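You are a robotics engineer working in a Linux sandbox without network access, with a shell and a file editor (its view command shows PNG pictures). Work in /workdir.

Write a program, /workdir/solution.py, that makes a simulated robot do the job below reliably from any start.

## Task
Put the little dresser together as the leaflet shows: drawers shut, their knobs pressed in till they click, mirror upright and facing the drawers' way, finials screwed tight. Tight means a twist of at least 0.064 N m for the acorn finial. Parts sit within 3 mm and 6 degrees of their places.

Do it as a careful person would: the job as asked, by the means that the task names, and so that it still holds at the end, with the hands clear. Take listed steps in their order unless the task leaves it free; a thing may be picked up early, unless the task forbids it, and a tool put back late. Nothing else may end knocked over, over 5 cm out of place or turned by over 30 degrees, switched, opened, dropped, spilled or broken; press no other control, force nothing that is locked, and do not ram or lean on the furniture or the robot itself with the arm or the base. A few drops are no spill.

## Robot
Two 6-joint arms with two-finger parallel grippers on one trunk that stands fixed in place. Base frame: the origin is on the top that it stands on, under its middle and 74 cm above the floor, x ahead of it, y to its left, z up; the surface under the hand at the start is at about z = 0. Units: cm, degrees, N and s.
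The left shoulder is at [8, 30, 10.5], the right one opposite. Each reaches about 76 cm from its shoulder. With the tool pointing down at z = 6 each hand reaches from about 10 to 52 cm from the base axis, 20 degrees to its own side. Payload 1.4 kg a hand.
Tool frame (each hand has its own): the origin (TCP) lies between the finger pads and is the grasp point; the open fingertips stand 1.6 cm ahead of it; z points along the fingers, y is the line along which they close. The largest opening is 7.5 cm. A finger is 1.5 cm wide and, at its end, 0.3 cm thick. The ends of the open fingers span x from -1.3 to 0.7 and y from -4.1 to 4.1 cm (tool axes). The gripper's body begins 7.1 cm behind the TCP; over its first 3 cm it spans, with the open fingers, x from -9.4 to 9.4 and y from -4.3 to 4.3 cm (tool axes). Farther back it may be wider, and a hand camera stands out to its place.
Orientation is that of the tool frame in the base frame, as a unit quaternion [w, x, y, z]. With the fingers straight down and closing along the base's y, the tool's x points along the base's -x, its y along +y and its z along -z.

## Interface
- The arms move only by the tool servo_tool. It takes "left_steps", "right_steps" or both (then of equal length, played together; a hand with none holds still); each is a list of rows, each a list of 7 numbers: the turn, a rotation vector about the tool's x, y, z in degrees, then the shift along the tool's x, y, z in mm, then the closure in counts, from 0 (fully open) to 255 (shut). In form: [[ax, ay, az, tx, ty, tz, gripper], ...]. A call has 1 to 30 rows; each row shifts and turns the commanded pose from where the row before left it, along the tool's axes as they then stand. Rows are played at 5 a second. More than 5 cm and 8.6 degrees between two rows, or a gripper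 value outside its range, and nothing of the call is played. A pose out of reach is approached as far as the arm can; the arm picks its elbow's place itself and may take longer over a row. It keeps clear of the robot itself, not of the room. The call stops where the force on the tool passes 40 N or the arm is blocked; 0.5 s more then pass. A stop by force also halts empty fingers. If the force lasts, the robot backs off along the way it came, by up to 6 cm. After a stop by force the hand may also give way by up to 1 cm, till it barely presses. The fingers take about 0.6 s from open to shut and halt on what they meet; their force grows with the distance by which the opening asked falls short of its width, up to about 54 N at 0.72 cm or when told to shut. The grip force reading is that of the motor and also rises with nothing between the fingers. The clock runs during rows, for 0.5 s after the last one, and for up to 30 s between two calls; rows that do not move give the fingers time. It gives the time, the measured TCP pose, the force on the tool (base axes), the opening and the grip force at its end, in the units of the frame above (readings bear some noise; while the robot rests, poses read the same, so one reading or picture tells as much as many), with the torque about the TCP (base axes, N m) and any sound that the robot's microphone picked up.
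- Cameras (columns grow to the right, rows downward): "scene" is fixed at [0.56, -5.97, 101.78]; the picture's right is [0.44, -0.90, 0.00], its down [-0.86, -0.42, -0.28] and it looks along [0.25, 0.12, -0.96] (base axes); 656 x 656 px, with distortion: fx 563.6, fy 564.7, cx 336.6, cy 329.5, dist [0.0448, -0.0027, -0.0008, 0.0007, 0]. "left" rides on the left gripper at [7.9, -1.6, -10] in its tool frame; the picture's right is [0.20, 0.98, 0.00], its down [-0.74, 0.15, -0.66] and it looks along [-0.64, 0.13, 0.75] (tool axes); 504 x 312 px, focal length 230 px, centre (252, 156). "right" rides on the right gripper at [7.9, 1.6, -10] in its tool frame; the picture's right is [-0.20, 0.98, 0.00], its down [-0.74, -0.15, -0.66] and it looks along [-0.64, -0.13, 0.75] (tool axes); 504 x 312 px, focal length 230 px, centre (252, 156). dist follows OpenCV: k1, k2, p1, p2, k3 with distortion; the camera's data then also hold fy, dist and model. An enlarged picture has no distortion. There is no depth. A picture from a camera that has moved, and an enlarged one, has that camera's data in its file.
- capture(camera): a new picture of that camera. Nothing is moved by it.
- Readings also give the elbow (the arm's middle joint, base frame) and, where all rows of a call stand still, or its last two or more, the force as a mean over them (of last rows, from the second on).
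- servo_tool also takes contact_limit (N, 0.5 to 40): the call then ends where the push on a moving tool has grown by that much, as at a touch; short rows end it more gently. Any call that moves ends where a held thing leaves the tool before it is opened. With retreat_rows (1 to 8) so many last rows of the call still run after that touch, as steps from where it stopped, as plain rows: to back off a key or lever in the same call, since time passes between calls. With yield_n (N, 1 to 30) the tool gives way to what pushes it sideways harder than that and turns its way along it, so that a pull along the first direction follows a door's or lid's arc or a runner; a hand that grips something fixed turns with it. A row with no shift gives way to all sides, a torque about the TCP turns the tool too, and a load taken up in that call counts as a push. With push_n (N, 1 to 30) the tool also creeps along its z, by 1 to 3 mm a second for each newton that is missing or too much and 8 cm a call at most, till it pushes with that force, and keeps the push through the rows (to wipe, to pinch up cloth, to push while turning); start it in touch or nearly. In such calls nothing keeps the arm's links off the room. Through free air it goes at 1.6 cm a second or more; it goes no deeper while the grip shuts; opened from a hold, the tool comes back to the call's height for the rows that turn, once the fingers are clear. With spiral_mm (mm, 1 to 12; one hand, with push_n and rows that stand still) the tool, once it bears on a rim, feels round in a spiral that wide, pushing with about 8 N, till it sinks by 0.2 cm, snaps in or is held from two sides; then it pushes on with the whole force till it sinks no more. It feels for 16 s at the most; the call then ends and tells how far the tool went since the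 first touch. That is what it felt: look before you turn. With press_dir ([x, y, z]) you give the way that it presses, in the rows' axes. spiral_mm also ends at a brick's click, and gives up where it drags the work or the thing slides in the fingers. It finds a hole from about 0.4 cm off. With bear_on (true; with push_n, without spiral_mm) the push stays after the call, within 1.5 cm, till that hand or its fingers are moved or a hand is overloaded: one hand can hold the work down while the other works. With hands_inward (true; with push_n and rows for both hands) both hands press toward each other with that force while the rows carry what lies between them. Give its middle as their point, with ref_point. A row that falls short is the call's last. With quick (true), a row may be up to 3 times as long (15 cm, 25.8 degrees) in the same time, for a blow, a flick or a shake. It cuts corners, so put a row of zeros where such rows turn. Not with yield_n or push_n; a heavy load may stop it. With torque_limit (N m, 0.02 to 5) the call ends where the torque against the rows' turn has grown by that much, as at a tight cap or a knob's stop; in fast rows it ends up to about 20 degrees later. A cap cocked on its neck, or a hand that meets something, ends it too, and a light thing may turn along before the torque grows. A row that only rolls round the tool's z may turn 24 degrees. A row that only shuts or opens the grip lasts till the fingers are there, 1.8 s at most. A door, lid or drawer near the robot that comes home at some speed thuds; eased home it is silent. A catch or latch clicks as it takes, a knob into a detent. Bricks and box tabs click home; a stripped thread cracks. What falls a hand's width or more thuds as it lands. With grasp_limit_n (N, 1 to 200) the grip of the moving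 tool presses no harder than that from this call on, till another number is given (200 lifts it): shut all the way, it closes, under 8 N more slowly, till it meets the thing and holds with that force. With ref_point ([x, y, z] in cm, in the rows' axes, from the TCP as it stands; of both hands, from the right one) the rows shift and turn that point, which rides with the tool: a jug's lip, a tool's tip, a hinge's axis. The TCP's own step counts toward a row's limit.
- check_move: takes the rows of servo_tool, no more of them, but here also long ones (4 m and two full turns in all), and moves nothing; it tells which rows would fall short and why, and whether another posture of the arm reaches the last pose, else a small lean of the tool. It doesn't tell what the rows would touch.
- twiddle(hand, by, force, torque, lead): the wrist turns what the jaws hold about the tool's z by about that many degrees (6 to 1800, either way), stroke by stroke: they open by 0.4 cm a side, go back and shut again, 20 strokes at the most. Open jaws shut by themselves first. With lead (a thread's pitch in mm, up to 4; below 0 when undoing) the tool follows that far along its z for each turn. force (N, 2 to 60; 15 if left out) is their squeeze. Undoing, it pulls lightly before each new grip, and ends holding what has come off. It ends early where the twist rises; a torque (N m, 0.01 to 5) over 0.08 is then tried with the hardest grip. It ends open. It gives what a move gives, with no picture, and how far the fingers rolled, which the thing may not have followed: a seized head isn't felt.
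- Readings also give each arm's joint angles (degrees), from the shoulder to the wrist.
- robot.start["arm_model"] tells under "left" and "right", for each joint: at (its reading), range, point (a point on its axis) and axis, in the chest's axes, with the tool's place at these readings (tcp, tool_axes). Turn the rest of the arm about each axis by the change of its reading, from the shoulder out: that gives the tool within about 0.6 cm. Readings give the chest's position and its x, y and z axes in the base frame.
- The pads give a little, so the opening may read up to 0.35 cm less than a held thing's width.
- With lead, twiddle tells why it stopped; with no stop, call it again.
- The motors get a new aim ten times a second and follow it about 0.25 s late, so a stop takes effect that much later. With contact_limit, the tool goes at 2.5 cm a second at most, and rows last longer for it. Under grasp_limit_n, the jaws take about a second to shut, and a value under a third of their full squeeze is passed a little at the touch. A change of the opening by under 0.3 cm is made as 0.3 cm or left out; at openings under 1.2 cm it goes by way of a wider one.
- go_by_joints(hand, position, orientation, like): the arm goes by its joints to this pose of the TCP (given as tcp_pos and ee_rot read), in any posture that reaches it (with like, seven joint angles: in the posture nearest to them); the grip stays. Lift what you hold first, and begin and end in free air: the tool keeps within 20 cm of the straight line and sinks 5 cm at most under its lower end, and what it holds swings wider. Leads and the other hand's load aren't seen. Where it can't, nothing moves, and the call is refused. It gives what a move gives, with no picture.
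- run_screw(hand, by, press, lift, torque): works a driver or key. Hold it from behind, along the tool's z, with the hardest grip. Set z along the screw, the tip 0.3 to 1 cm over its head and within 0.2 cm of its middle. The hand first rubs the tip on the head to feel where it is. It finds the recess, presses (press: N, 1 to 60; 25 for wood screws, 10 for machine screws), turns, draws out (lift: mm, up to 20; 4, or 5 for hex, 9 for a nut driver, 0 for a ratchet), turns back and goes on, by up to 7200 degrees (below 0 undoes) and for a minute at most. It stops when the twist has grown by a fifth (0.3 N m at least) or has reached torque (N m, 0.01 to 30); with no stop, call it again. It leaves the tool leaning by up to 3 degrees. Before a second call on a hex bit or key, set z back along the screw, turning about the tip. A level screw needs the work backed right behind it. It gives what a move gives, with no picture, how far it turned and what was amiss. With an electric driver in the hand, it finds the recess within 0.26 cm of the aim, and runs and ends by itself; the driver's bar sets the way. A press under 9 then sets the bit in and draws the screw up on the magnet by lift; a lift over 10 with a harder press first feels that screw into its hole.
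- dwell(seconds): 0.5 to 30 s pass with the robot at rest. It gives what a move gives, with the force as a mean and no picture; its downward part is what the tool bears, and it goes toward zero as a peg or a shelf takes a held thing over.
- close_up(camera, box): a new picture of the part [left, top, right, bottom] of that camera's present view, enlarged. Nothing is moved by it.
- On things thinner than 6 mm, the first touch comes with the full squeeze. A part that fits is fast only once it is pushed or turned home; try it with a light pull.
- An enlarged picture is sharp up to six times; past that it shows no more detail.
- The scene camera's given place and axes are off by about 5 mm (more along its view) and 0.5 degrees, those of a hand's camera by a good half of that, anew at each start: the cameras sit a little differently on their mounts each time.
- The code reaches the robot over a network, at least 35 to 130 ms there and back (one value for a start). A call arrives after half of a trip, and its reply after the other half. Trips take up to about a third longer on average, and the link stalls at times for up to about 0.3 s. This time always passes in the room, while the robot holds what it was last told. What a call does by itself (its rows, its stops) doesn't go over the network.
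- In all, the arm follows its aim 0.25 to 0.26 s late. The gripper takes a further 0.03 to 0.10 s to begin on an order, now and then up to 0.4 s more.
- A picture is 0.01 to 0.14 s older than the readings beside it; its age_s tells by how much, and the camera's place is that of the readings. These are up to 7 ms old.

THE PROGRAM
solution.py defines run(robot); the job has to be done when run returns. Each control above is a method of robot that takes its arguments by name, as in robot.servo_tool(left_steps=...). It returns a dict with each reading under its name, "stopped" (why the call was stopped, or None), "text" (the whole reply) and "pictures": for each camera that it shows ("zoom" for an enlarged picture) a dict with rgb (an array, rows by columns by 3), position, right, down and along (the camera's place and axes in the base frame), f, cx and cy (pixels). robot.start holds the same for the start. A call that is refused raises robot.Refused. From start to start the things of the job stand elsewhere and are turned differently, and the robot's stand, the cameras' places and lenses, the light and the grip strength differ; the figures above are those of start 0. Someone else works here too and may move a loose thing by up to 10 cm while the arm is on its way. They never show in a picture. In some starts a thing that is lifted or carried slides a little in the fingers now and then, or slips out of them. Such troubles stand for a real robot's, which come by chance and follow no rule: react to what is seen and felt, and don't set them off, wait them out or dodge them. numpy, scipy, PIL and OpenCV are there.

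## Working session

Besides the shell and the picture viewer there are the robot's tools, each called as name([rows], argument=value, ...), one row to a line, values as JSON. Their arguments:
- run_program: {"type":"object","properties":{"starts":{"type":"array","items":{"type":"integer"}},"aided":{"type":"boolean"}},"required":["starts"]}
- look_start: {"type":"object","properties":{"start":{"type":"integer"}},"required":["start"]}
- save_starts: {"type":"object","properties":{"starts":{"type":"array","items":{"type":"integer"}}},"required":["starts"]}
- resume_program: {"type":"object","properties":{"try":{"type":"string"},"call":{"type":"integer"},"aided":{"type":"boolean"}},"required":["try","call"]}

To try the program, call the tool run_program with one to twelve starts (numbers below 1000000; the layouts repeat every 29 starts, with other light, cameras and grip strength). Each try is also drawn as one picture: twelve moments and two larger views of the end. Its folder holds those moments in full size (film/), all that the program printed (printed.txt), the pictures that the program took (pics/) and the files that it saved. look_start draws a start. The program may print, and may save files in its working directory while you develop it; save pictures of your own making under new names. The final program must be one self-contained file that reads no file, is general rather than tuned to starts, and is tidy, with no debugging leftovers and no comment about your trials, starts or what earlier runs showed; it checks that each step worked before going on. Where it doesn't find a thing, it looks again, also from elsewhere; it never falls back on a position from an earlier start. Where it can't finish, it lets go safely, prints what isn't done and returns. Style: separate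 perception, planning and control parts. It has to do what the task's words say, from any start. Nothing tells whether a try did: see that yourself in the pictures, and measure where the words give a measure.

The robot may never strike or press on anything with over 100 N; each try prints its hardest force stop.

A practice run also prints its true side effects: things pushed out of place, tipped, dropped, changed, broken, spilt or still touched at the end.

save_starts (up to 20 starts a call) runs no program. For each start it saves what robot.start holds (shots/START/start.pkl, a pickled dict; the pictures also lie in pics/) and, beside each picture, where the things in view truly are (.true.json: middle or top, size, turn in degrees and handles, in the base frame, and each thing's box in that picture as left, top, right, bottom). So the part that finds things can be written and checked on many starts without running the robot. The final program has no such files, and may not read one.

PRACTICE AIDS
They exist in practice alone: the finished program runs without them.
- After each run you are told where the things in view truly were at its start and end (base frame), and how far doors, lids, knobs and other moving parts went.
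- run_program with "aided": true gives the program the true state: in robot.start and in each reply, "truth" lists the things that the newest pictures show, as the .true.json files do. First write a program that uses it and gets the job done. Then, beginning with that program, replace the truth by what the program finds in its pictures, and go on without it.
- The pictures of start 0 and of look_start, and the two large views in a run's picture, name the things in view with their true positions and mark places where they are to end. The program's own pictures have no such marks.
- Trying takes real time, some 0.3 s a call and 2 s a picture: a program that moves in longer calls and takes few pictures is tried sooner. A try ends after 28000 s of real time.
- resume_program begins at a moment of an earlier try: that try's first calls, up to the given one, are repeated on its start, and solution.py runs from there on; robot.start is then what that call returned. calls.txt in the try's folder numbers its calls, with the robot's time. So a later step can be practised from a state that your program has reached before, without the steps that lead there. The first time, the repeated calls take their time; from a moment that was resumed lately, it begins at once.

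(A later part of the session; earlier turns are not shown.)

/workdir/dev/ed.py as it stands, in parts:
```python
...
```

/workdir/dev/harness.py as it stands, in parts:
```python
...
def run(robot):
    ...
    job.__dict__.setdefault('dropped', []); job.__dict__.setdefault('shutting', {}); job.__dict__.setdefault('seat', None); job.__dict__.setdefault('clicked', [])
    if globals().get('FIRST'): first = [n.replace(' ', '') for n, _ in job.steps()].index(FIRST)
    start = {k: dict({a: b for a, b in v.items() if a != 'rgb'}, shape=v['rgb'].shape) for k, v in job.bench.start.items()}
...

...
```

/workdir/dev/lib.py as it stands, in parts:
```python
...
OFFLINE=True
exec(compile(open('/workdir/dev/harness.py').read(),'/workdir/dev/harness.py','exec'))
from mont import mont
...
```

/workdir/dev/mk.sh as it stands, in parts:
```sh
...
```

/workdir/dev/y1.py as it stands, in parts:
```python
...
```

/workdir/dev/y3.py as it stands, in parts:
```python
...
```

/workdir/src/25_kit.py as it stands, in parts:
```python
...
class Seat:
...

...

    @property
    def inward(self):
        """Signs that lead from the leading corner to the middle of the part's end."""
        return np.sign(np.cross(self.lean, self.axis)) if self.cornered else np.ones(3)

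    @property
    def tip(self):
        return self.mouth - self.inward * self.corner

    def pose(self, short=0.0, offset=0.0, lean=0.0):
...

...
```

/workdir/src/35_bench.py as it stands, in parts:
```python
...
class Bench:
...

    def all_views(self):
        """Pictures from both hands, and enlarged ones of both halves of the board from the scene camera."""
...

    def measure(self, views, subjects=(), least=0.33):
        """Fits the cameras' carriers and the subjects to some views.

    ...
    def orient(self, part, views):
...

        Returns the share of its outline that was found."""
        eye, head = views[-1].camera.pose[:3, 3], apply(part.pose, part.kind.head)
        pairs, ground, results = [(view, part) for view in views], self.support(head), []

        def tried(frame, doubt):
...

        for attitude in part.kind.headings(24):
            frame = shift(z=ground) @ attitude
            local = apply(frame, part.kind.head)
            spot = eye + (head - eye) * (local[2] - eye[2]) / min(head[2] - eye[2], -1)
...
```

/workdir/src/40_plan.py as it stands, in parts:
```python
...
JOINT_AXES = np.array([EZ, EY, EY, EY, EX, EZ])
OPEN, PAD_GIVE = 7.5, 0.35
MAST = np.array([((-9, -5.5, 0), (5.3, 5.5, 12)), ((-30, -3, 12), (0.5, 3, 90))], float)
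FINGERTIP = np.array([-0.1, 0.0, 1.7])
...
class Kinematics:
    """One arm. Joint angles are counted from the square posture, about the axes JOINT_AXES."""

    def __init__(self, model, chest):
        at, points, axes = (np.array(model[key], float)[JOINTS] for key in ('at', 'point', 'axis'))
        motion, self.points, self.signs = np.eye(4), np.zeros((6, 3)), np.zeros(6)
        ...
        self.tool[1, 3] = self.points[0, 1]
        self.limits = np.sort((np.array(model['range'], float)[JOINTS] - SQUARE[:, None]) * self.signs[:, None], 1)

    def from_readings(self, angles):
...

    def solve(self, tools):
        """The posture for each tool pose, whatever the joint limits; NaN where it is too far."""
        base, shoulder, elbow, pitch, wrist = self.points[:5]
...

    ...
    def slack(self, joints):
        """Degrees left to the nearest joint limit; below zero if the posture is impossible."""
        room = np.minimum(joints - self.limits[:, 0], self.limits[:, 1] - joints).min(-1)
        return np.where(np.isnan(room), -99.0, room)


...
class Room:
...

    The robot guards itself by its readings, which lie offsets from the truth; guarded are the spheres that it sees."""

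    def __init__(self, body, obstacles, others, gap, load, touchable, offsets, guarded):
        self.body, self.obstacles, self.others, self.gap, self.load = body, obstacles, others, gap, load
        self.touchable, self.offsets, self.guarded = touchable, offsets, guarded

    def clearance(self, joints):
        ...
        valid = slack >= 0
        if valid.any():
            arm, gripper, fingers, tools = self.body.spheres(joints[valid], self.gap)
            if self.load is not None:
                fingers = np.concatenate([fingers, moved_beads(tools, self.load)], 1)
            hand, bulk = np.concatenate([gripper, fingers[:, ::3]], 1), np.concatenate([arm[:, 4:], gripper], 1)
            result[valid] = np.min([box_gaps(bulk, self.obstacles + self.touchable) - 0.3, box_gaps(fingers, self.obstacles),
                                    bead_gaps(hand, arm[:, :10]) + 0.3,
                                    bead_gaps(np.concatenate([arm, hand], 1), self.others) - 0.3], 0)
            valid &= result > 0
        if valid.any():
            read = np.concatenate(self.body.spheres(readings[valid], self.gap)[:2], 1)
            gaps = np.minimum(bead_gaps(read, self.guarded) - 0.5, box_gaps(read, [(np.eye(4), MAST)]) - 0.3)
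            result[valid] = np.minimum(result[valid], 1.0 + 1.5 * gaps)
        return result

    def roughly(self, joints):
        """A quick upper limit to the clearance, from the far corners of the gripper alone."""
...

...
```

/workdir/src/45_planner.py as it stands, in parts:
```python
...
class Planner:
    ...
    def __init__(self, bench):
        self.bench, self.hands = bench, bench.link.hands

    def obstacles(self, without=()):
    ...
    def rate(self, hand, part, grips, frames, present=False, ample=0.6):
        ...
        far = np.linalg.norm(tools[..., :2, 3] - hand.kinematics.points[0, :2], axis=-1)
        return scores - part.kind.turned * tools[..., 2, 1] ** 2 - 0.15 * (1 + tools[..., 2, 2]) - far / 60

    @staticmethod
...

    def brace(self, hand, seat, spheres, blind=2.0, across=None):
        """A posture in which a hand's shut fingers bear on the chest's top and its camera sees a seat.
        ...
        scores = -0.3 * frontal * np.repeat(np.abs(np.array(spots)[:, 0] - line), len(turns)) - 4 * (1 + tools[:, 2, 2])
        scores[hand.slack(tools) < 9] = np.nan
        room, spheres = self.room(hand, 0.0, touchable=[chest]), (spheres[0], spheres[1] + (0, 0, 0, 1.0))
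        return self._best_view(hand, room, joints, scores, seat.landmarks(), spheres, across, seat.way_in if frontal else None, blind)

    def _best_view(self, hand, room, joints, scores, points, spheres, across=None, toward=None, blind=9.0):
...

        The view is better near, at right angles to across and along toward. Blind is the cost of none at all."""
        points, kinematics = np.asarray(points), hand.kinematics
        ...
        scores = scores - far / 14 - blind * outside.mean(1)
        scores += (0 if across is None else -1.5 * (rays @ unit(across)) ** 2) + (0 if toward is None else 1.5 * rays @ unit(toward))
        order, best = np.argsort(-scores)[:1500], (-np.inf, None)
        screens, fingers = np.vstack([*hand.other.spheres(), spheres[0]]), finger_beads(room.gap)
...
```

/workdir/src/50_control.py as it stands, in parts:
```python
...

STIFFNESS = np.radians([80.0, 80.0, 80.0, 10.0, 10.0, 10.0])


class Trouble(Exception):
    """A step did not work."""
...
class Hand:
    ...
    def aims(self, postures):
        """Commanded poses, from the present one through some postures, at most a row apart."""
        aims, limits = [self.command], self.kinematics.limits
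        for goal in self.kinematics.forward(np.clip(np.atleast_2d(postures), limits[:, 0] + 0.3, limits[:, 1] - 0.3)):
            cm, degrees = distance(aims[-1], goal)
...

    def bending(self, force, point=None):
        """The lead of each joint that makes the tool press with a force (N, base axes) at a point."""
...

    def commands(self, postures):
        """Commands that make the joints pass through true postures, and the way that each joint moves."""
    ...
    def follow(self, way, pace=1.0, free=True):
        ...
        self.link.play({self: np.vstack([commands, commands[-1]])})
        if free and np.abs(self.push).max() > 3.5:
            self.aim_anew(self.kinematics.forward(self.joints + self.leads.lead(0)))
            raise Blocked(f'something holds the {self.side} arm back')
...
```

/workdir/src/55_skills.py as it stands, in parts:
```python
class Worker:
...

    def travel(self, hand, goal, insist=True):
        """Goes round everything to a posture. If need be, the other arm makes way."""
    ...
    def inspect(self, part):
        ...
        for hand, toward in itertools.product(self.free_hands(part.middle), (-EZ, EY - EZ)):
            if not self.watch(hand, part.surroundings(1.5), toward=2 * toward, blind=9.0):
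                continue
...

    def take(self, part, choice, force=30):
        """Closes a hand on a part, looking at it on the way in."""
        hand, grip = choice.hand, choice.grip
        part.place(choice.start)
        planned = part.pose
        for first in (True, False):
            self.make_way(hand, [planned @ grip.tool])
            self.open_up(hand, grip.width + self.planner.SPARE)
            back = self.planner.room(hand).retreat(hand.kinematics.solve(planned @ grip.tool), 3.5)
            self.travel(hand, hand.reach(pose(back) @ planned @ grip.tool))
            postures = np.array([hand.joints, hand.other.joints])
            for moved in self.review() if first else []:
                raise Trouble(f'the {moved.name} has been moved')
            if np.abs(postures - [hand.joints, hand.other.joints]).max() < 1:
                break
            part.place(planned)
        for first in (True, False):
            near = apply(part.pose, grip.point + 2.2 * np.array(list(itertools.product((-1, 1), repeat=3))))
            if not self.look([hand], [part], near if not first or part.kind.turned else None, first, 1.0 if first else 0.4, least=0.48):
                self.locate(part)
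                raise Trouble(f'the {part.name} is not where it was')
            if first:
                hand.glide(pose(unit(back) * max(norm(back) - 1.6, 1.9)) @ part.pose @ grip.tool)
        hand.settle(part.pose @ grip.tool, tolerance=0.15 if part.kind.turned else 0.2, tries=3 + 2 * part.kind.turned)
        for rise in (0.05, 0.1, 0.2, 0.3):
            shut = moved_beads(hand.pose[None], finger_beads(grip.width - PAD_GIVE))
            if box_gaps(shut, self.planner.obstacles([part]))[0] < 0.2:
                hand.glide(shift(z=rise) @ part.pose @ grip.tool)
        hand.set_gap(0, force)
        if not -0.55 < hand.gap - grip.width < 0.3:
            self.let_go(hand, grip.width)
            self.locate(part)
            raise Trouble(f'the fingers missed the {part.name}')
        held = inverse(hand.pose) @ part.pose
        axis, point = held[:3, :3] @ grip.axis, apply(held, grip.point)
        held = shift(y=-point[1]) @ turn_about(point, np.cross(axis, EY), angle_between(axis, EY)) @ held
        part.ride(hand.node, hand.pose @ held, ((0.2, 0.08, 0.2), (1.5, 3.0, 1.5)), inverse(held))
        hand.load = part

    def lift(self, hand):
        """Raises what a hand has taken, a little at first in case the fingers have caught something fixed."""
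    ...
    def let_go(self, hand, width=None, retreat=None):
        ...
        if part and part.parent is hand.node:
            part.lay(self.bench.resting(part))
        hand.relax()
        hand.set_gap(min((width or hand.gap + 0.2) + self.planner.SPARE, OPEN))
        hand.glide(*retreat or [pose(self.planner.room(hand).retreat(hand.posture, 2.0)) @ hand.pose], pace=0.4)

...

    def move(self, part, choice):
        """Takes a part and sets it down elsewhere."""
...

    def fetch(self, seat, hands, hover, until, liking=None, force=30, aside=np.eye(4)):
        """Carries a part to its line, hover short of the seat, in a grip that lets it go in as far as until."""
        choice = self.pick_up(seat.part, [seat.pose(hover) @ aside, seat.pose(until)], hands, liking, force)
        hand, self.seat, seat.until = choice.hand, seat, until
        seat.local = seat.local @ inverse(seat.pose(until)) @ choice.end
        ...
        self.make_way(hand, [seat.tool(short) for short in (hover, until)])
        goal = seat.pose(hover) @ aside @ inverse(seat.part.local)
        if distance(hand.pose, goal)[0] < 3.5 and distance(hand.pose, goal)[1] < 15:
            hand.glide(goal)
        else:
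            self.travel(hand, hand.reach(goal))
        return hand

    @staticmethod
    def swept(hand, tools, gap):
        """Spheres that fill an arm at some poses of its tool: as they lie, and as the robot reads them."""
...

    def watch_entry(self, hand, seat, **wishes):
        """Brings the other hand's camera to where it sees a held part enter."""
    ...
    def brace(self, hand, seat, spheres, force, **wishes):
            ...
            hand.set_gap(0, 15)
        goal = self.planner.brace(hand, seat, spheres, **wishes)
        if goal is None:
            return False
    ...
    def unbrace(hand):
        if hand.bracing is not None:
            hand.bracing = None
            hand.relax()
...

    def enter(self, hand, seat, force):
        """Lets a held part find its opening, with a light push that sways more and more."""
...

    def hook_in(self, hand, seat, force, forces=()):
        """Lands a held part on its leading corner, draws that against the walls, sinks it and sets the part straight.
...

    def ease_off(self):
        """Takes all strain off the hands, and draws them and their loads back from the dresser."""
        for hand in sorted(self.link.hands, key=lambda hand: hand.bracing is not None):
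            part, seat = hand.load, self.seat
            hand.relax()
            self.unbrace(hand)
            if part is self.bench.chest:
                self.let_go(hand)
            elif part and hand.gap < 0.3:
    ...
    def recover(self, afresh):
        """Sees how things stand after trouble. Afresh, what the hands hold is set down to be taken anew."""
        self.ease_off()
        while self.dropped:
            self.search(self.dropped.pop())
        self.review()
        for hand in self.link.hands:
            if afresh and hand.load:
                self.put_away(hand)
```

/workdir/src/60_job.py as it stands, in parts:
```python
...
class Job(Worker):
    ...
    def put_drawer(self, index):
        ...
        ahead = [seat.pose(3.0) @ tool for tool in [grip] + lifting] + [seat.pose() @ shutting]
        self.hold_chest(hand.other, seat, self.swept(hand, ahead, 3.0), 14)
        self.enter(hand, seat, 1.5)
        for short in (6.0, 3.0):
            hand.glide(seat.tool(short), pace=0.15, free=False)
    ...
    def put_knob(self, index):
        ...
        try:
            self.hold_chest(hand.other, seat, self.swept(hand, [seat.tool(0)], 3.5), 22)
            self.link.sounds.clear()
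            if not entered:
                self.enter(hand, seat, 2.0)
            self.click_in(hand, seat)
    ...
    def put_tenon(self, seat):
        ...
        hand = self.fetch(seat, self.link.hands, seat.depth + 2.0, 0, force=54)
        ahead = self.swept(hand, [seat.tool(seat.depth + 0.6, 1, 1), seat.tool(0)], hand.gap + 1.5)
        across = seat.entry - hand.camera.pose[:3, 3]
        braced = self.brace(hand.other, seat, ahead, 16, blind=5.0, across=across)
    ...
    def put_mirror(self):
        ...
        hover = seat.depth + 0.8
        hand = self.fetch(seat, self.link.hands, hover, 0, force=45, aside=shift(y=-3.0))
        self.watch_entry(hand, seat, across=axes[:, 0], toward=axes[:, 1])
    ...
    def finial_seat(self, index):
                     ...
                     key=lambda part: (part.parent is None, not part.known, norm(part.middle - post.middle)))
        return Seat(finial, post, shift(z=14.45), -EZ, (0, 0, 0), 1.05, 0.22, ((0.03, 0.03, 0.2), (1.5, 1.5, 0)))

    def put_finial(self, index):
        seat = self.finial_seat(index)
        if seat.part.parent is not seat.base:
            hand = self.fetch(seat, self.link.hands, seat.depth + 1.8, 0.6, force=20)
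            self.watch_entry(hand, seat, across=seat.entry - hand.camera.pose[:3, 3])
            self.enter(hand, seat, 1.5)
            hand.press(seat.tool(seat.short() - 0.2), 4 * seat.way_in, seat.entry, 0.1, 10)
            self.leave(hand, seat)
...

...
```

```bash
cd /workdir; cp -r src dev/src_046; cd dev; cat > e4.py <<'EOF'
from ed import *
# ---- kinematics
sub('40', "OPEN, PAD_GIVE = 7.5, 0.35\n", "STIFFNESS = np.radians([80.0, 80.0, 80.0, 10.0, 10.0, 10.0])\nELBOW_RANGE = (-68.0, 75.0)\nOPEN, PAD_GIVE = 7.5, 0.35\n")
sub('50', "STIFFNESS = np.radians([80.0, 80.0, 80.0, 10.0, 10.0, 10.0])\n\n", "")
sub('40', '''    """One arm. Joint angles are counted from the square posture, about the axes JOINT_AXES."""
''', '''    """One arm. Joint angles are counted from the square posture, about the axes JOINT_AXES.

    Stops bound what is commanded. Limits bound what is planned; they keep the elbow from stretching out or folding up."""
''')
sub('40', '''        self.limits = np.sort((np.array(model['range'], float)[JOINTS] - SQUARE[:, None]) * self.signs[:, None], 1)
''', '''        self.stops = np.sort((np.array(model['range'], float)[JOINTS] - SQUARE[:, None]) * self.signs[:, None], 1)
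        self.limits = self.stops.copy()
        self.limits[2], self.stops[2] = ELBOW_RANGE, np.add(ELBOW_RANGE, (-5, 1))
''')
sub('40', '''    def solve(self, tools):
''', '''    def bending(self, joints, force, point=np.zeros(3)):
        """The lead of each joint that makes a point of the tool press with a force (N, base axes), for n postures."""
        links = self.links(joints)
        axes = np.einsum('niab,ib->nia', links[..., :3, :3], JOINT_AXES)
        points = np.einsum('niab,ib->nia', links[..., :3, :3], self.points) + links[..., :3, 3]
        levers = (links[:, 5] @ self.tool @ pose(point))[:, None, :3, 3] - points
        return np.cross(axes, levers) @ force / 100 / STIFFNESS

    def solve(self, tools):
''')
cut('40', '''        """Degrees left to the nearest joint limit; below zero if the posture is impossible."""''', '''        return np.where(np.isnan(room)''',
'''        """Degrees left to the nearest joint limit, or till the wrist comes over the arm's base; below zero if impossible."""
        upper, fore, drop = np.diff(self.points[1:5], axis=0)
        slopes = np.radians(np.cumsum(joints[..., 1:4], -1))
        out = self.points[1, 0] - self.points[0, 0] + sum(link[0] * np.cos(slopes[..., i]) + link[2] * np.sin(slopes[..., i])
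                                                          for i, link in enumerate((upper, fore, drop)))
        room = np.minimum(np.minimum(joints - self.limits[:, 0], self.limits[:, 1] - joints).min(-1), 3 * (out - 4))
''')
sub('50', "aims, limits = [self.command], self.kinematics.limits", "aims, stops = [self.command], self.kinematics.stops")
sub('50', "limits[:, 0] + 0.3, limits[:, 1] - 0.3", "stops[:, 0] + 0.3, stops[:, 1] - 0.3")
cut('50', "    def bending(self, force, point=None):", "    def commands(self, postures):", '''    def bending(self, force, point):
        """The lead of each joint that makes the tool press with a force at a point (base frame)."""
        return self.kinematics.bending(self.posture, force, apply(inverse(self.pose), point))[0]

''')
sub('50', "        if free and np.abs(self.push).max() > 3.5:\n", "        if free and self.held_back:\n")
sub('50', '''    @property
    def state(self):
        return self.offsets''', '''    @property
    def held_back(self):
        """Whether the tool trails its command by more than it does in free air."""
        lag = self.kinematics.jacobian(self.posture) @ self.push
        return np.abs(self.push).max() > 3.5 and (norm(lag[:3]) > 2.0 or norm(lag[3:]) > np.radians(3.5))

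    @property
    def state(self):
        return self.offsets''')
# ---- room
sub('40', '''guarded are the spheres that it sees."""''', '''guarded are the spheres that it sees.
    It also minds the commanded posture, which is another one where the fingertips are to press with a force."""''')
sub('40', "        self.touchable, self.offsets, self.guarded = touchable, offsets, guarded\n", "        self.touchable, self.offsets, self.guarded, self.force = touchable, offsets, guarded, None\n")
cut('40', '''        if valid.any():
            read = np''', '''    def roughly''', '''        if valid.any():
            read = readings[valid]
            result[valid] = np.minimum(result[valid], self._guard(read))
            if self.force is not None:
                result[valid] = np.minimum(result[valid], self._guard(read + self.body.kinematics.bending(read, self.force, FINGERTIP)))
        return result

    def _guard(self, readings):
        """The clearance that is left before the robot cuts a move short for its own sake."""
        arm, gripper = self.body.spheres(readings, self.gap)[:2]
        both = np.concatenate([arm, gripper], 1)
        gaps = np.minimum(bead_gaps(both, self.guarded) - 0.5, box_gaps(both, [(np.eye(4), MAST)]) - 0.3)
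        return np.minimum(1.0 + 1.5 * gaps, 3 * (bead_gaps(gripper, arm[:, :10]) - 0.9))

''')
# ---- planner
sub('45', "        self.bench, self.hands = bench, bench.link.hands\n", '''        self.bench, self.hands, self.failures = bench, bench.link.hands, []

    def failed(self, hand, tools):
        """How often things have gone wrong for a hand at about each of some poses of its tool."""
        return sum((np.linalg.norm(tools[..., :3, 3] - tool[:3, 3], axis=-1) < 2)
                   & (np.sum(tools[..., :3, :3] * tool[:3, :3], (-1, -2)) > 1 + 2 * np.cos(np.radians(14)))
                   for other, tool in self.failures if other is hand)
''')
sub('45', "        return scores - part.kind.turned * tools[..., 2, 1] ** 2 - 0.15 * (1 + tools[..., 2, 2]) - far / 60\n",
"        scores -= part.kind.turned * tools[..., 2, 1] ** 2 + 0.15 * (1 + tools[..., 2, 2]) + far / 60\n        return scores - 1.4 * self.failed(hand, tools)\n")
sub('45', "    def brace(self, hand, seat, spheres, blind=2.0, across=None):", "    def brace(self, hand, seat, spheres, force, blind=2.0, across=None):")
sub('45', '''        scores[hand.slack(tools) < 9] = np.nan
        room, spheres = self.room(hand, 0.0, touchable=[chest]), (spheres[0], spheres[1] + (0, 0, 0, 1.0))
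''', '''        scores -= 1.4 * self.failed(hand, tools)
        scores[hand.slack(tools) < 9] = np.nan
        room = self.room(hand, 0.0, touchable=[chest])
        room.force = -force * EZ
''')
sub('45', "        The view is better near, at right angles to across and along toward.", "        The view is better near, at right angles to the directions across and along toward.")
sub('45', "        scores += (0 if across is None else -1.5 * (rays @ unit(across)) ** 2) + (0 if toward is None else 1.5 * rays @ unit(toward))\n",
"        scores -= 0 if across is None else 1.5 * np.sum((rays @ unit(np.atleast_2d(across)).T) ** 2, 1)\n        scores += 0 if toward is None else 1.5 * rays @ unit(toward)\n")
# ---- bench
cut('35', '''    def all_views(self):''', '''    def measure(self''', '''    def overhead_views(self):
        """Enlarged pictures of both halves of the board from the scene camera."""
        halves = [apply(self.board.pose, list(itertools.product(xs, (-22, 18), (0, 10)))) for xs in ((-42, 2), (-2, 42))]
        return [self.close_view(None, points) for points in halves]

    def all_views(self):
        return [self.view(hand) for hand in self.link.hands] + self.overhead_views()

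    def follow_board(self):
        """Looks from above whether the board has been pushed. If so, what lies on it is taken to have gone along."""
        board, before, corners = self.board, self.board.pose, self.board.corners
        lying = [part for part in self.loose() if part.parent is None and self.support(part.middle)]
        board.loosen(5)
        fit, pairs = Fit([board], self.scene()), [(view, board) for view in self.overhead_views()]
        fit.hunt(pairs)
        fit.refine(pairs)
        if fit.evidence()[0] < 0.5 or np.abs(board.corners - corners).max() < 0.7:
            return fit.undo()
        for part in lying:
            part.lay(board.pose @ inverse(before) @ part.pose)

''')
sub('35', '''        pairs, ground, results = [(view, part) for view in views], self.support(head), []
''', '''        pairs, results = [(view, part) for view in views], []
        grounds = np.unique(self.support(head + 1.6 * np.array([EX, -EX, EY, -EY])))
        frames = [shift(z=ground) @ attitude for ground in grounds for attitude in part.kind.headings(24)]
        frames += [shift(z=grounds[0]) @ turn(EZ, yaw) @ part.kind.lying(turn(EX, 58)) for yaw in range(0, 360, 24) if len(grounds) > 1]
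''')
sub('35', '''        for attitude in part.kind.headings(24):
            frame = shift(z=ground) @ attitude
''', '''        for frame in frames:
''')
sub('35', '''        Returns the share of its outline that was found."""
        eye''', '''        At the board's edge it may also lean with its head on the board. Returns the share of its outline that was found."""
        eye''')
sub('25', "_lying(", "lying(", 0)
EOF
python3 e4.py; grep -n "^def unit" -A4 ../src/10_geom.py
```

```text
9:def unit(v):
10-    v = np.asarray(v, float)
11-    return v / np.maximum(np.linalg.norm(v, axis=-1, keepdims=True), 1e-12)
12-
13-
```

```bash
cd /workdir/dev; cat > e5.py <<'EOF'
from ed import *
sub('55', '''    def travel(self, hand, goal, insist=True):''', '''    @contextlib.contextmanager
    def trying(self, hand, tool):
        """If what is done at a pose of the tool goes wrong, the planner is to prefer others from then on."""
        self.planner.failures.append((hand, tool))
        yield
        self.planner.failures.pop()

    def travel(self, hand, goal, insist=True):''')
sub('55', '''            if not self.watch(hand, part.surroundings(1.5), toward=2 * toward, blind=9.0):''',
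'''            if not self.watch(hand, np.vstack([part.surroundings(1.5), part.surroundings(-0.5)]), toward=2 * toward):''')
cut('55', '''    def take(self, part, choice, force=30):''', '''    def move(self, part, choice):''', '''    def take(self, part, choice, force=30):
        """Closes a hand on a part."""
        hand, grip = choice.hand, choice.grip
        with self.trying(hand, choice.start @ grip.tool):
            self.approach(part, choice)
            self.close_on(hand, part, grip, force)
        held = inverse(hand.pose) @ part.pose
        axis, point = held[:3, :3] @ grip.axis, apply(held, grip.point)
        held = shift(y=-point[1]) @ turn_about(point, np.cross(axis, EY), angle_between(axis, EY)) @ held
        part.ride(hand.node, hand.pose @ held, ((0.2, 0.08, 0.2), (1.5, 3.0, 1.5)), inverse(held))
        hand.load = part

    def approach(self, part, choice):
        """Brings the open fingers round a part, looking at it, and at what else may have been moved, on the way."""
        hand, grip = choice.hand, choice.grip
        part.place(choice.start)
        planned = part.pose
        for first in (True, False):
            self.make_way(hand, [planned @ grip.tool])
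            self.open_up(hand, grip.width + self.planner.SPARE)
            back = self.planner.room(hand).retreat(hand.kinematics.solve(planned @ grip.tool), 3.5)
            self.travel(hand, hand.reach(pose(back) @ planned @ grip.tool))
            postures = np.array([hand.joints, hand.other.joints])
            for moved in self.review() if first else []:
                raise Trouble(f'the {moved.name} has been moved')
            if np.abs(postures - [hand.joints, hand.other.joints]).max() < 1:
                break
            part.place(planned)
        for first in (True, False):
            near = apply(part.pose, grip.point + 2.2 * np.array(list(itertools.product((-1, 1), repeat=3))))
            if not self.look([hand], [part], near if not first or part.kind.turned else None, first, 1.0 if first else 0.4, least=0.48):
                self.locate(part)
                raise Trouble(f'the {part.name} is not where it was')
            if first:
                hand.glide(pose(unit(back) * max(norm(back) - 1.6, 1.9)) @ part.pose @ grip.tool)
        hand.settle(part.pose @ grip.tool, tolerance=0.15 if part.kind.turned else 0.2, tries=3 + 2 * part.kind.turned)

    def close_on(self, hand, part, grip, force):
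        """Shuts the fingers on a part, above what it lies on. Their gap tells if they have caught a knob's holder instead."""
        gap = hand.gap
        for rise in (0.05, 0.1, 0.2, 0.3):
            shut = moved_beads(hand.pose[None], finger_beads(grip.width - PAD_GIVE))
            if box_gaps(shut, self.planner.obstacles([part]))[0] < 0.2 + 0.08 * (part.kind is KNOB):
                hand.glide(shift(z=rise) @ part.pose @ grip.tool)
        hand.set_gap(0, force)
        for _ in range(3):
            if part.kind is KNOB and part.parent is self.bench.board and hand.gap > grip.width - 0.075:
                hand.set_gap(round(gap, 1))
                higher = shift(z=0.17) @ hand.pose
                hand.settle(higher, tolerance=0.07)
                hand.set_gap(0, force)
        if not -0.55 < hand.gap - grip.width < 0.3:
            self.let_go(hand, grip.width)
            self.locate(part)
            raise Trouble(f'the fingers missed the {part.name}')

    def lift(self, hand):
        """Raises what a hand has taken, gently at first in case the fingers have caught something fixed."""
        low, name = hand.pose, hand.load.name
        for rise, pace, least in ((1.5, 0.2, -0.5), (LIFT, 0.3, 1.2)):
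            hand.glide(shift(z=rise) @ low, pace=pace, free=False)
            moved = (hand.pose - low)[:3, 3]
            if moved[2] < least or norm(moved[:2]) > 0.8 + 0.3 * moved[2]:
                self.planner.failures.append((hand, low))
                hand.glide(low, pace=0.2, free=False)
                self.let_go(hand)
                raise Trouble(f'the {name} would not lift')
        hand.settle(shift(z=LIFT) @ low, tolerance=0.5, tries=2)

    def let_go(self, hand, width=None, retreat=None):
        """Opens the fingers a little and draws them off whatever they held, through some poses if given."""
        part, hand.load = hand.load, None
        if part and part.parent is hand.node and not self.bench.lodge(part):
            part.lay(self.bench.resting(part))
        hand.relax()
        hand.set_gap(min((width or hand.gap + 0.2) + self.planner.SPARE, OPEN))
        hand.glide(*retreat or [pose(self.planner.room(hand).retreat(hand.posture, 2.0)) @ hand.pose], pace=0.4)

    def set_down(self, hand, end):
        """Lowers a hand's load into a pose, and lets go once it is down."""
        part = hand.load

        def tool(rise):
            return shift(z=rise) @ end @ inverse(part.local)

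        with self.trying(hand, tool(0)):
            self.make_way(hand, [tool(0)])
            self.travel(hand, hand.reach(tool(LIFT)))
            if not any(self.look([hand], [part], part.corners, doubt=doubt) for doubt in (1, 4)):
                raise Trouble(f'the {part.name} is not in the hand as it should be')
            hand.settle(tool(2.5), apply(end, part.shape.middle), 0.15, 3)
            hand.glide(tool(0.5), pace=0.15, free=False)
            if norm((hand.pose - tool(0.5))[:3, 3]) < 0.5:
                hand.settle(tool(0.5), tolerance=0.12)
            hand.glide(tool(-0.05), pace=0.08, free=False)
            for sway in (0.2, 0.5):
                if (hand.pose - tool(0))[2, 3] > 0.45:
                    hand.press(tool(0), -2.0 * EZ, part.middle, sway, 14)
                    hand.relax()
            if (hand.pose - tool(0))[2, 3] > 0.6:
                hand.glide(tool(LIFT), free=False)
                raise Trouble(f'the {part.name} would not go down')
        part.lay(end)
        self.bench.lodge(part)
        self.let_go(hand)

''')
sub('55', '''force=30, aside=np.eye(4)):
        """Carries a part to its line, hover short of the seat, in a grip that lets it go in as far as until."""
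        choice = self.pick_up(seat.part, [seat.pose(hover) @ aside, seat.pose(until)], hands, liking, force)
''', '''force=30, before=0.0):
        """Carries a part to its line, or so far before that, hover short of the seat. The grip lets it go in as far as until."""
        ends = [seat.pose(hover) @ shift(y=-y) for y in {before, 0.0}] + [seat.pose(until)]
        choice = self.pick_up(seat.part, ends, hands, liking, force)
''')
sub('55', '''        goal = seat.pose(hover) @ aside @ inverse(seat.part.local)
        if distance(hand.pose, goal)[0] < 3.5 and distance(hand.pose, goal)[1] < 15:
            hand.glide(goal)
        else:
            self.travel(hand, hand.reach(goal))
''', '''        goal = seat.pose(hover) @ shift(y=-before) @ inverse(seat.part.local)
        with self.trying(hand, goal):
            if distance(hand.pose, goal)[0] < 3.5 and distance(hand.pose, goal)[1] < 15:
                hand.glide(goal)
            else:
                self.travel(hand, hand.reach(goal))
''')
sub('60', "force=45, aside=shift(y=-3.0))", "force=45, before=3.0)")
cut('55', '''    def swept(hand, tools, gap):''', '''    def watch_entry''', '''    def swept(hand, tools, gap, force=np.zeros(3)):
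        """Spheres that fill an arm at some poses of its tool: as they lie, and as the robot reads or, at a last push, commands them."""
        joints = hand.reach(tools)
        read = joints - hand.offsets.at(tools)
        read = np.vstack([read, read[-1] + hand.kinematics.bending(read[-1], force)])
        return [np.concatenate(hand.body.spheres(postures, gap)[:parts], 1).reshape(-1, 4) for postures, parts in ((joints, 3), (read, 2))]

''')
sub('55', "        goal = self.planner.brace(hand, seat, spheres, **wishes)\n", "        goal = self.planner.brace(hand, seat, spheres, force, **wishes)\n")
cut('55', '''    def enter(self, hand, seat, force):''', '''    def hook_in''', '''    def enter(self, hand, seat, force, firm):
        """Lets a held part find its opening, with a light push that sways more and more, and a firm one once it sinks.

        A turned part that misses is then offered nearer or farther, for that is what the hand's camera tells least well."""
        self.size_up(hand, seat)
        turned = seat.part.kind.turned
        for farther in (0, 0, -0.3, 0.25, -0.45, 0.4, -0.15, 0.1):
            if turned:
                seat.offset = farther * unit((seat.entry - hand.camera.pose[:3, 3]) @ seat.pose()[:3, :3] * (1, 1, 0))
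            self.line_up(hand, seat, seat.depth + 0.35, 1, 1)
            hand.glide(seat.tool(seat.depth - 0.15, 1, 1), pace=0.06, free=False)
            for sway in (0.1, 0.25, 0.45):
                if seat.short() > seat.depth - 0.28:
                    hand.press(seat.tool(min(seat.short(), seat.depth) - 0.2, turned), force * seat.way_in, seat.entry, sway, 14)
            if seat.depth - seat.catch - 0.15 < seat.short() < seat.depth - 0.12:
                hand.press(seat.tool(seat.depth - seat.catch - 0.3, turned), firm * seat.way_in, seat.entry, 0.1, 12)
            if self.caught(hand, seat):
                return
        raise Trouble(f'the {seat.part.name} would not go in')

''')
sub('55', '''            part, seat = hand.load, self.seat
            hand.relax()
''', '''            part, seat = hand.load, self.seat
            if hand.bracing is not None and self.link.guarded:
                self.planner.failures.append((hand, hand.bracing))
            hand.relax()
''')
sub('55', '''                part.lay(self.bench.resting(part))
                hand.load, part.known = None, False
                self.dropped.append(part)
''', '''                hand.load = None
                self.lose(part)
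''')
sub('55', '''    def ease_off(self):''', '''    def lose(self, part):
        """Notes that a part has fallen and has to be searched for."""
        part.lay(self.bench.resting(part))
        part.known = False
        self.dropped.append(part)

    def ease_off(self):''')
sub('55', '''        self.ease_off()
        while self.dropped:''', '''        self.ease_off()
        self.bench.follow_board()
        while self.dropped:''')
sub('55', "            if afresh and hand.load:\n", "            if afresh and hand.load not in (None, self.bench.mirror):\n")
sub('55', "Afresh, what the hands hold is set down to be taken anew.", "Afresh, what the hands hold, bar the mirror, is set down to be taken anew.")
sub('55', "            if hand.bracing is not None and self.link.guarded:\n", "            if hand.bracing is not None:\n")
# ---- job
sub('60', "self.enter(hand, seat, 1.5)\n        for short", "self.enter(hand, seat, 1.5, 1.5)\n        for short")
sub('60', "self.enter(hand, seat, 2.0)", "self.enter(hand, seat, 2.0, 2.0)")
sub('60', "self.swept(hand, ahead, 3.0), 14)", "self.swept(hand, ahead, 3.0, 5 * seat.way_in), 14)")
sub('60', "self.swept(hand, [seat.tool(0)], 3.5), 22)", "self.swept(hand, [seat.tool(0)], 3.5, 14 * seat.way_in), 22)")
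sub('60', "seat.tool(0)], hand.gap + 1.5)\n        across", "seat.tool(0)], hand.gap + 1.5, 15 * seat.way_in)\n        across")
sub('60', "1.05, 0.22, ((0.03", "1.05, 0.31, ((0.03")
cut('60', '''    def put_finial(self, index):''', '''    def screw_down''', '''    def put_finial(self, index):
        seat = self.finial_seat(index)
        if seat.part.parent is not seat.base:
            hand = self.fetch(seat, self.link.hands, seat.depth + 1.8, 0.6, force=20)
            self.watch_entry(hand, seat, across=[seat.entry - hand.camera.pose[:3, 3], EZ])
            self.enter(hand, seat, 1.5, 4)
            self.link.sounds.clear()
            self.leave(hand, seat)
            fallen = self.link.heard('thud')
        else:
            fallen = not any(self.watch(hand, seat.landmarks(2.0), across=EZ) and self.see_finial(hand, seat, True)
                             for hand in self.free_hands(seat.entry))
        if fallen:
            self.lose(seat.part)
            raise Trouble('the finial has fallen off')
        self.screw_down(self.link.hands[index], seat)

    def see_finial(self, hand, seat, wide):
        """Measures a finial on its stud. Tells whether it is there."""
        dresser = [self.bench.chest, self.bench.mirror] + self.bench.posts
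        return any(self.look([hand], [seat.part], seat.landmarks(2.0), wide, doubt, dresser) for wide, doubt in ((wide, 0.6), (True, 2.0)))

''')
sub('60', '''            if not any(self.look([hand], [finial], seat.landmarks(2.0), wide, doubt, [bench.chest, bench.mirror] + bench.posts)
                       for wide, doubt in ((not heights, 0.6), (True, 2.0))):
''', '''            if not self.see_finial(hand, seat, not heights):
''')
sub('60', "        bench, finial, gap = self.bench, seat.part, 3.6\n", "        finial, gap = seat.part, 3.6\n")
sub('60', "        for count in range(5):\n            try:\n                if count:", "        self.planner.failures.clear()\n        for count in range(7):\n            try:\n                if count:")
sub('/workdir/dev/harness.py', "    if globals().get('FIRST')", "    job.planner.__dict__.setdefault('failures', [])\n    if globals().get('FIRST')")
EOF
python3 e5.py; grep -h -o "'heard[^]]*\]" ../runs/046_start14/log.txt | head; grep -h "thud" ../runs/046_start*/log.txt | cut -c1-200 | head -5; W=500 ./mk.sh "y1.py y3.py" 0 8 10 19
```

```text
'heard: snap']
'heard', 'truth']
'heard: snap']
'heard', 'truth']
'heard: thud, thud']
'heard', 'truth']
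'heard: thud, thud, thud, thud']
'heard', 'truth']
[704 1132s] REPLY ['heard: thud, thud'] None ['heard', 'truth']
[705 1134s] REPLY ['heard: thud, thud, thud, thud'] None ['heard', 'truth']
S0 WHY 0 28 [0. 25. -19. -6. 1. 1.]arm [2.5, 0.1] other [10.7] self [-7.4]gripper [2.5, 1.2] other [13.3] self [9.2]fingers [2.5, 1.9] other [21.1] self [21.1][71 158s] MOVE knob left [[-32.0, 0.0], [1.0, -12.0]][112 255s] MOVE knob left [[-32.0, -8.0], [0.0, -13.0]][398 986s] end pics 162 cpu 18 
S10 [96 224s] MOVE knob left [[-32.0, -8.0], [-32.0, 1.0]]WHY 1 2 [-43. -16. 53. -49. 26. 32.]arm [2.5, 2.5] other [29.1] self [-7.4]gripper [2.5, 2.5] other [39.7] self [1.5]fingers [0.2, 2.5] other [40.6] self [10.6][386 966s] end pics 159 cpu 18 
S8 [99 231s] MOVE knob left [[-32.0, -8.0], [-32.0, 1.0]][244 601s] TIGHT right 0.4 [f2, settle, approach, take][385 960s] end pics 159 cpu 18 
S19 [2 10s] MOVE finial right [[14.0, -1.0], [35.0, -7.0]][115 273s] MOVE knob left [[-32.0, -8.0], [-31.0, 1.0]][404 1012s] end pics 162 cpu 19 
```

save_starts(starts=[20,21,22,23,24,25,26,27,28])

```text
shots/20: start.pkl, pics/000_scene.true.json, pics/000_right.true.json, pics/000_left.true.json
shots/21: start.pkl, pics/000_scene.true.json, pics/000_right.true.json, pics/000_left.true.json
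shots/22: start.pkl, pics/000_scene.true.json, pics/000_right.true.json, pics/000_left.true.json
shots/23: start.pkl, pics/000_scene.true.json, pics/000_right.true.json, pics/000_left.true.json
shots/24: start.pkl, pics/000_scene.true.json, pics/000_right.true.json, pics/000_left.true.json
shots/25: start.pkl, pics/000_scene.true.json, pics/000_right.true.json, pics/000_left.true.json
shots/26: start.pkl, pics/000_scene.true.json, pics/000_right.true.json, pics/000_left.true.json
shots/27: start.pkl, pics/000_scene.true.json, pics/000_right.true.json, pics/000_left.true.json
shots/28: start.pkl, pics/000_scene.true.json, pics/000_right.true.json, pics/000_left.true.json
```

```bash
cd /workdir/dev; cat > y4.py <<'EOF'
_f3=Hand.follow
def f3(self,way,pace=1.0,free=True):
    q=np.vstack([way]); DEV['q3']=min(DEV.get('q3',0),q[:,2].min()); return _f3(self,way,pace,free)
Hand.follow=f3
_ch=Job.clear_hands
def ch(self):
    log('q3min %.0f'%DEV.pop('q3',0),show=True); _ch(self)
Job.clear_hands=ch
EOF
W=420 ./mk.sh "y1.py y4.py" 1 2 3 4 5 6 7 9 11 12 13 14 15 16 17 18 20 21 22 23 24 25 26 27 28
```

```text
S1 [96 219s] MOVE knob left [[-32.0, -8.0], [-32.0, 1.0]][236 565s] MOVE finial right [[26.0, -6.0], [1.0, -14.0]][398 974s] q3min -51[401 988s] end pics 162 cpu 21 
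S3 [99 233s] MOVE knob left [[-31.0, -8.0], [-31.0, 1.0]][300 744s] MOVE finial right [[39.0, -15.0], [0.0, -11.0]][399 991s] q3min -64[402 1005s] end pics 162 cpu 21 
S5 [97 221s] MOVE knob left [[-32.0, -8.0], [-32.0, 1.0]][241 586s] MOVE finial right [[29.0, -16.0], [0.0, -11.0]][403 995s] q3min -52[405 1008s] end pics 162 cpu 20 
S7 [109 252s] MOVE knob left [[-32.0, -8.0], [-32.0, 1.0]][250 609s] MOVE finial left [[24.0, -17.0], [-1.0, -14.0]][408 999s] q3min -56[412 1013s] end pics 165 cpu 24 
S11 [95 209s] MOVE knob left [[-32.0, -8.0], [-32.0, 1.0]][211] mirror: the mirror cannot be brought into reach[213 484s] FAILED mirror AttributeError("Mock object has no attribute close_up")[213 484s] Traceback (most recent call last): File "/workdir/dev/harness.py", line 132, in run try: job.attempt(name, step) if hasattr(job, attempt) else step() ~~~~~~~~~~~^^^^^^^^^^^^ File "/workdir/src/60_job.py", line 356, in 
S13 [99 236s] MOVE knob left [[-32.0, -8.0], [-32.0, 1.0]][243 602s] MOVE finial right [[28.0, -17.0], [-1.0, -11.0]][404 1011s] q3min -56[408 1026s] end pics 162 cpu 23 
S15 [107 244s] MOVE knob left [[-31.0, -8.0], [-31.0, 1.0]][392 977s] q3min -58[395 989s] end pics 162 cpu 16 
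S17 [2 8s] MOVE finial right [[12.0, -1.0], [31.0, -13.0]][115 265s] MOVE knob left [[-32.0, -8.0], [-32.0, 1.0]][406 1007s] q3min -55[408 1020s] end pics 162 cpu 20 
S20 [96 216s] MOVE knob left [[-31.0, -8.0], [-32.0, 1.0]][387 955s] q3min -64[390 969s] end pics 159 cpu 15 
S22 [96 216s] MOVE knob left [[-32.0, -8.0], [-32.0, 1.0]][378 927s] q3min -67[380 940s] end pics 159 cpu 18 
S24 [96 218s] MOVE knob left [[-32.0, -8.0], [-31.0, 1.0]][377 916s] q3min -51[379 929s] end pics 159 cpu 16 
S26 [98 225s] MOVE knob left [[-31.0, -8.0], [-32.0, 1.0]][242 592s] MOVE finial right [[28.0, -8.0], [-2.0, -12.0]][323 795s] FAILED finial 2 AttributeError("Mock object has no attribute capture")[323 795s] Traceback (most recent call last): File "/workdir/dev/harness.py", line 132, in run try: job.attempt(name, step) if hasattr(job, attempt) else step() ~~~~~~~~~~~^^^^^^^^^^^^ File "/workdir/src/60_job.py", line 35
S28 [97 224s] MOVE knob left [[-32.0, -8.0], [-31.0, 1.0]][237 566s] MOVE finial right [[19.0, -5.0], [-2.0, -12.0]][393 959s] q3min -62[395 972s] end pics 162 cpu 22 
S2 [97 224s] MOVE knob left [[-32.0, -8.0], [-32.0, 1.0]][303 736s] MOVE finial right [[28.0, -13.0], [0.0, -11.0]][402 985s] q3min -51[404 997s] end pics 162 cpu 21 
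S4 [106 245s] MOVE knob left [[-32.0, -8.0], [-32.0, 1.0]][399 985s] q3min -56[403 1000s] end pics 162 cpu 19 
S6 [99 235s] MOVE knob left [[-32.0, -8.0], [-32.0, 1.0]][385 956s] q3min -56[388 968s] end pics 159 cpu 16 
S9 [2 9s] MOVE finial right [[13.0, -0.0], [33.0, -3.0]][116 272s] MOVE knob left [[-31.0, -8.0], [-32.0, 1.0]][402 986s] q3min -63[404 999s] end pics 162 cpu 19 
S12 [28 63s] TIGHT right -0.5 [f3, travel, brace, hold_chest, put_drawer, attempt][106 244s] MOVE knob left [[-32.0, -8.0], [-32.0, 1.0]][251 613s] MOVE finial right [[26.0, -6.0], [-1.0, -11.0]][414 1019s] q3min -62[416 1031s] end pics 165 cpu 23 
S14 [2 9s] MOVE finial right [[13.0, 1.0], [34.0, -11.0]][116 278s] MOVE knob left [[-32.0, -8.0], [-32.0, 1.0]][319 791s] SWEEP [11.7 -28.8 1.21] (right, [[12.8, -31.5, 2.1], [12.8, -25.5, 2.1]], [[-16.0, 9.0, 48.0, -18.0, -10.0, -48.0], [2.0, 8.0, 50.0, -18.0, 1.0, -62.0]]) 2.6s[326 817s] MOVE finial right [[30.0, -18.0], [0.0, -11.0]][329 824s] TIGHT right 0.4 [f3, settle, approach, take][426 1072s] q3min -56[429 
S16 [98 231s] MOVE knob left [[-32.0, -8.0], [-32.0, 1.0]][239 590s] MOVE finial right [[33.0, -15.0], [0.0, -12.0]][320 793s] FAILED finial 2 AttributeError("Mock object has no attribute capture")[320 793s] Traceback (most recent call last): File "/workdir/dev/harness.py", line 132, in run try: job.attempt(name, step) if hasattr(job, attempt) else step() ~~~~~~~~~~~^^^^^^^^^^^^ File "/workdir/src/60_job.py", line 35
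S18 [99 232s] MOVE knob left [[-32.0, -8.0], [-32.0, 1.0]][240 594s] MOVE finial right [[29.0, -9.0], [1.0, -14.0]][401 1002s] q3min -56[405 1016s] end pics 162 cpu 21 
S21 [106 242s] MOVE knob left [[-32.0, -8.0], [-32.0, 1.0]][309 756s] MOVE finial right [[41.0, -6.0], [0.0, -14.0]][410 1017s] q3min -56[413 1030s] end pics 165 cpu 23 
S23 [99 237s] MOVE knob left [[-31.0, -8.0], [-31.0, 1.0]][243 594s] TIGHT right 0.4 [f3, settle, approach, take][380 938s] q3min -63[382 949s] end pics 159 cpu 16 
S25 [97 222s] MOVE knob left [[-32.0, -8.0], [-32.0, 1.0]][383 963s] q3min -61[386 977s] end pics 159 cpu 17 
S27 [18 35s] TIGHT right -1.6 [f3, travel, brace, hold_chest, put_drawer, attempt][70 154s] MOVE knob left [[-31.0, 0.0], [1.0, -12.0]][110 242s] MOVE knob left [[-31.0, -8.0], [0.0, -12.0]][258 628s] MOVE finial right [[21.0, -13.0], [-2.0, -12.0]][416 1032s] q3min -50[419 1045s] end pics 165 cpu 25 
```

```bash
cd /workdir/dev; W=700 ./mk.sh "y1.py y3.py" 12 27; cat > y5.py <<'EOF'
_pm=Job.put_mirror
def pm(self):
    seat=self.mirror_seat(); P=self.planner; part=seat.part
    log('chest',self.bench.chest.pose[:3,3],'board',self.bench.board.pose[:3,3],yaw_of(self.bench.board.pose),show=True)
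    for h in self.link.hands:
        T=P.takings(h,part,part.kind.grips); print(h.side,len(T))
        for g in list(T)[::6]:
            print(g.point,g.tool[:3,2],[h.kinematics.solve(e@g.tool).round()[[2,3,4,5]].tolist() for e in (part.pose,seat.pose(3.5)@shift(y=-3),seat.pose(3.5),seat.pose(0))])
    raise SystemExit
Job.put_mirror=pm
EOF
python3 mock.py y5.py 11 | cut -c1-220 | head -30
```

```text
S12 WHY 0 20 [0. 26. -19. -6. 1. -1.]arm [2.5, -0.2] other [9.2] self [-7.4]gripper [2.5, 1.6] other [12.3] self [9.2]fingers [2.5, 2.2] other [20.6] self [21.1][28 63s] TIGHT right -0.5 [f2, travel, brace, hold_chest, put_drawer, attempt][106 244s] MOVE knob left [[-32.0, -8.0], [-32.0, 1.0]][251 613s] MOVE finial right [[26.0, -6.0], [-1.0, -11.0]][416 1031s] end pics 165 cpu 23 
S27 WHY 0 26 [1. 27. -19. -6. 1. 1.]arm [2.5, -1.3] other [7.7] self [-7.4]gripper [2.5, 0.4] other [11.3] self [9.3]fingers [2.5, 0.9] other [19.9] self [21.2][18 35s] TIGHT right -1.6 [f2, travel, brace, hold_chest, put_drawer, attempt][70 154s] MOVE knob left [[-31.0, 0.0], [1.0, -12.0]][110 242s] MOVE knob left [[-31.0, -8.0], [0.0, -12.0]]WHY 1 2 [18. 2. 40. -23. -10. -20.]arm [2.2, 2.5] other [30.5] self [-7.4]gripper [2.5, 2.5] other [29.] self [1.]fingers [1.5, 2.5] other [30.1] self [7.7][258 628s] MOVE finial right [[21.0, -13.0], [-2.0, -12.0]][419 1045s] end pics 165 cpu 25 
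S11 [95 209s] MOVE knob left [[-32.0, -8.0], [-32.0, 1.0]]
[211 482s] chest [35.    2.24  0.6 ] board [33.5  2.1  0. ] -85.0
left 6
[ 3.5   0.   12.99] [ 0.91  0.   -0.42] [[-34.0, -74.0, -31.0, -16.0], [-1.0, -52.0, -45.0, -28.0], [-8.0, -49.0, -48.0, -31.0], [2.0, -57.0, -48.0, -31.0]]
right 14
[-2.5   0.   13.29] [-0.5   0.   -0.87] [[-3.0, -14.0, 30.0, -84.0], [-43.0, 1.0, 25.0, -127.0], [-64.0, 10.0, 25.0, -124.0], [-38.0, -6.0, 25.0, -124.0]]
[-3.5   0.   12.99] [-0.5   0.   -0.87] [[-3.0, -15.0, 30.0, -85.0], [-45.0, 1.0, 25.0, -128.0], [-69.0, 12.0, 25.0, -125.0], [-40.0, -6.0, 25.0, -125.0]]
[-3.5   0.   12.99] [-0.64  0.   -0.77] [[-1.0, -15.0, 40.0, -79.0], [-25.0, -15.0, 33.0, -128.0], [-37.0, -10.0, 34.0, -125.0], [-23.0, -20.0, 34.0, -125.0]]
```

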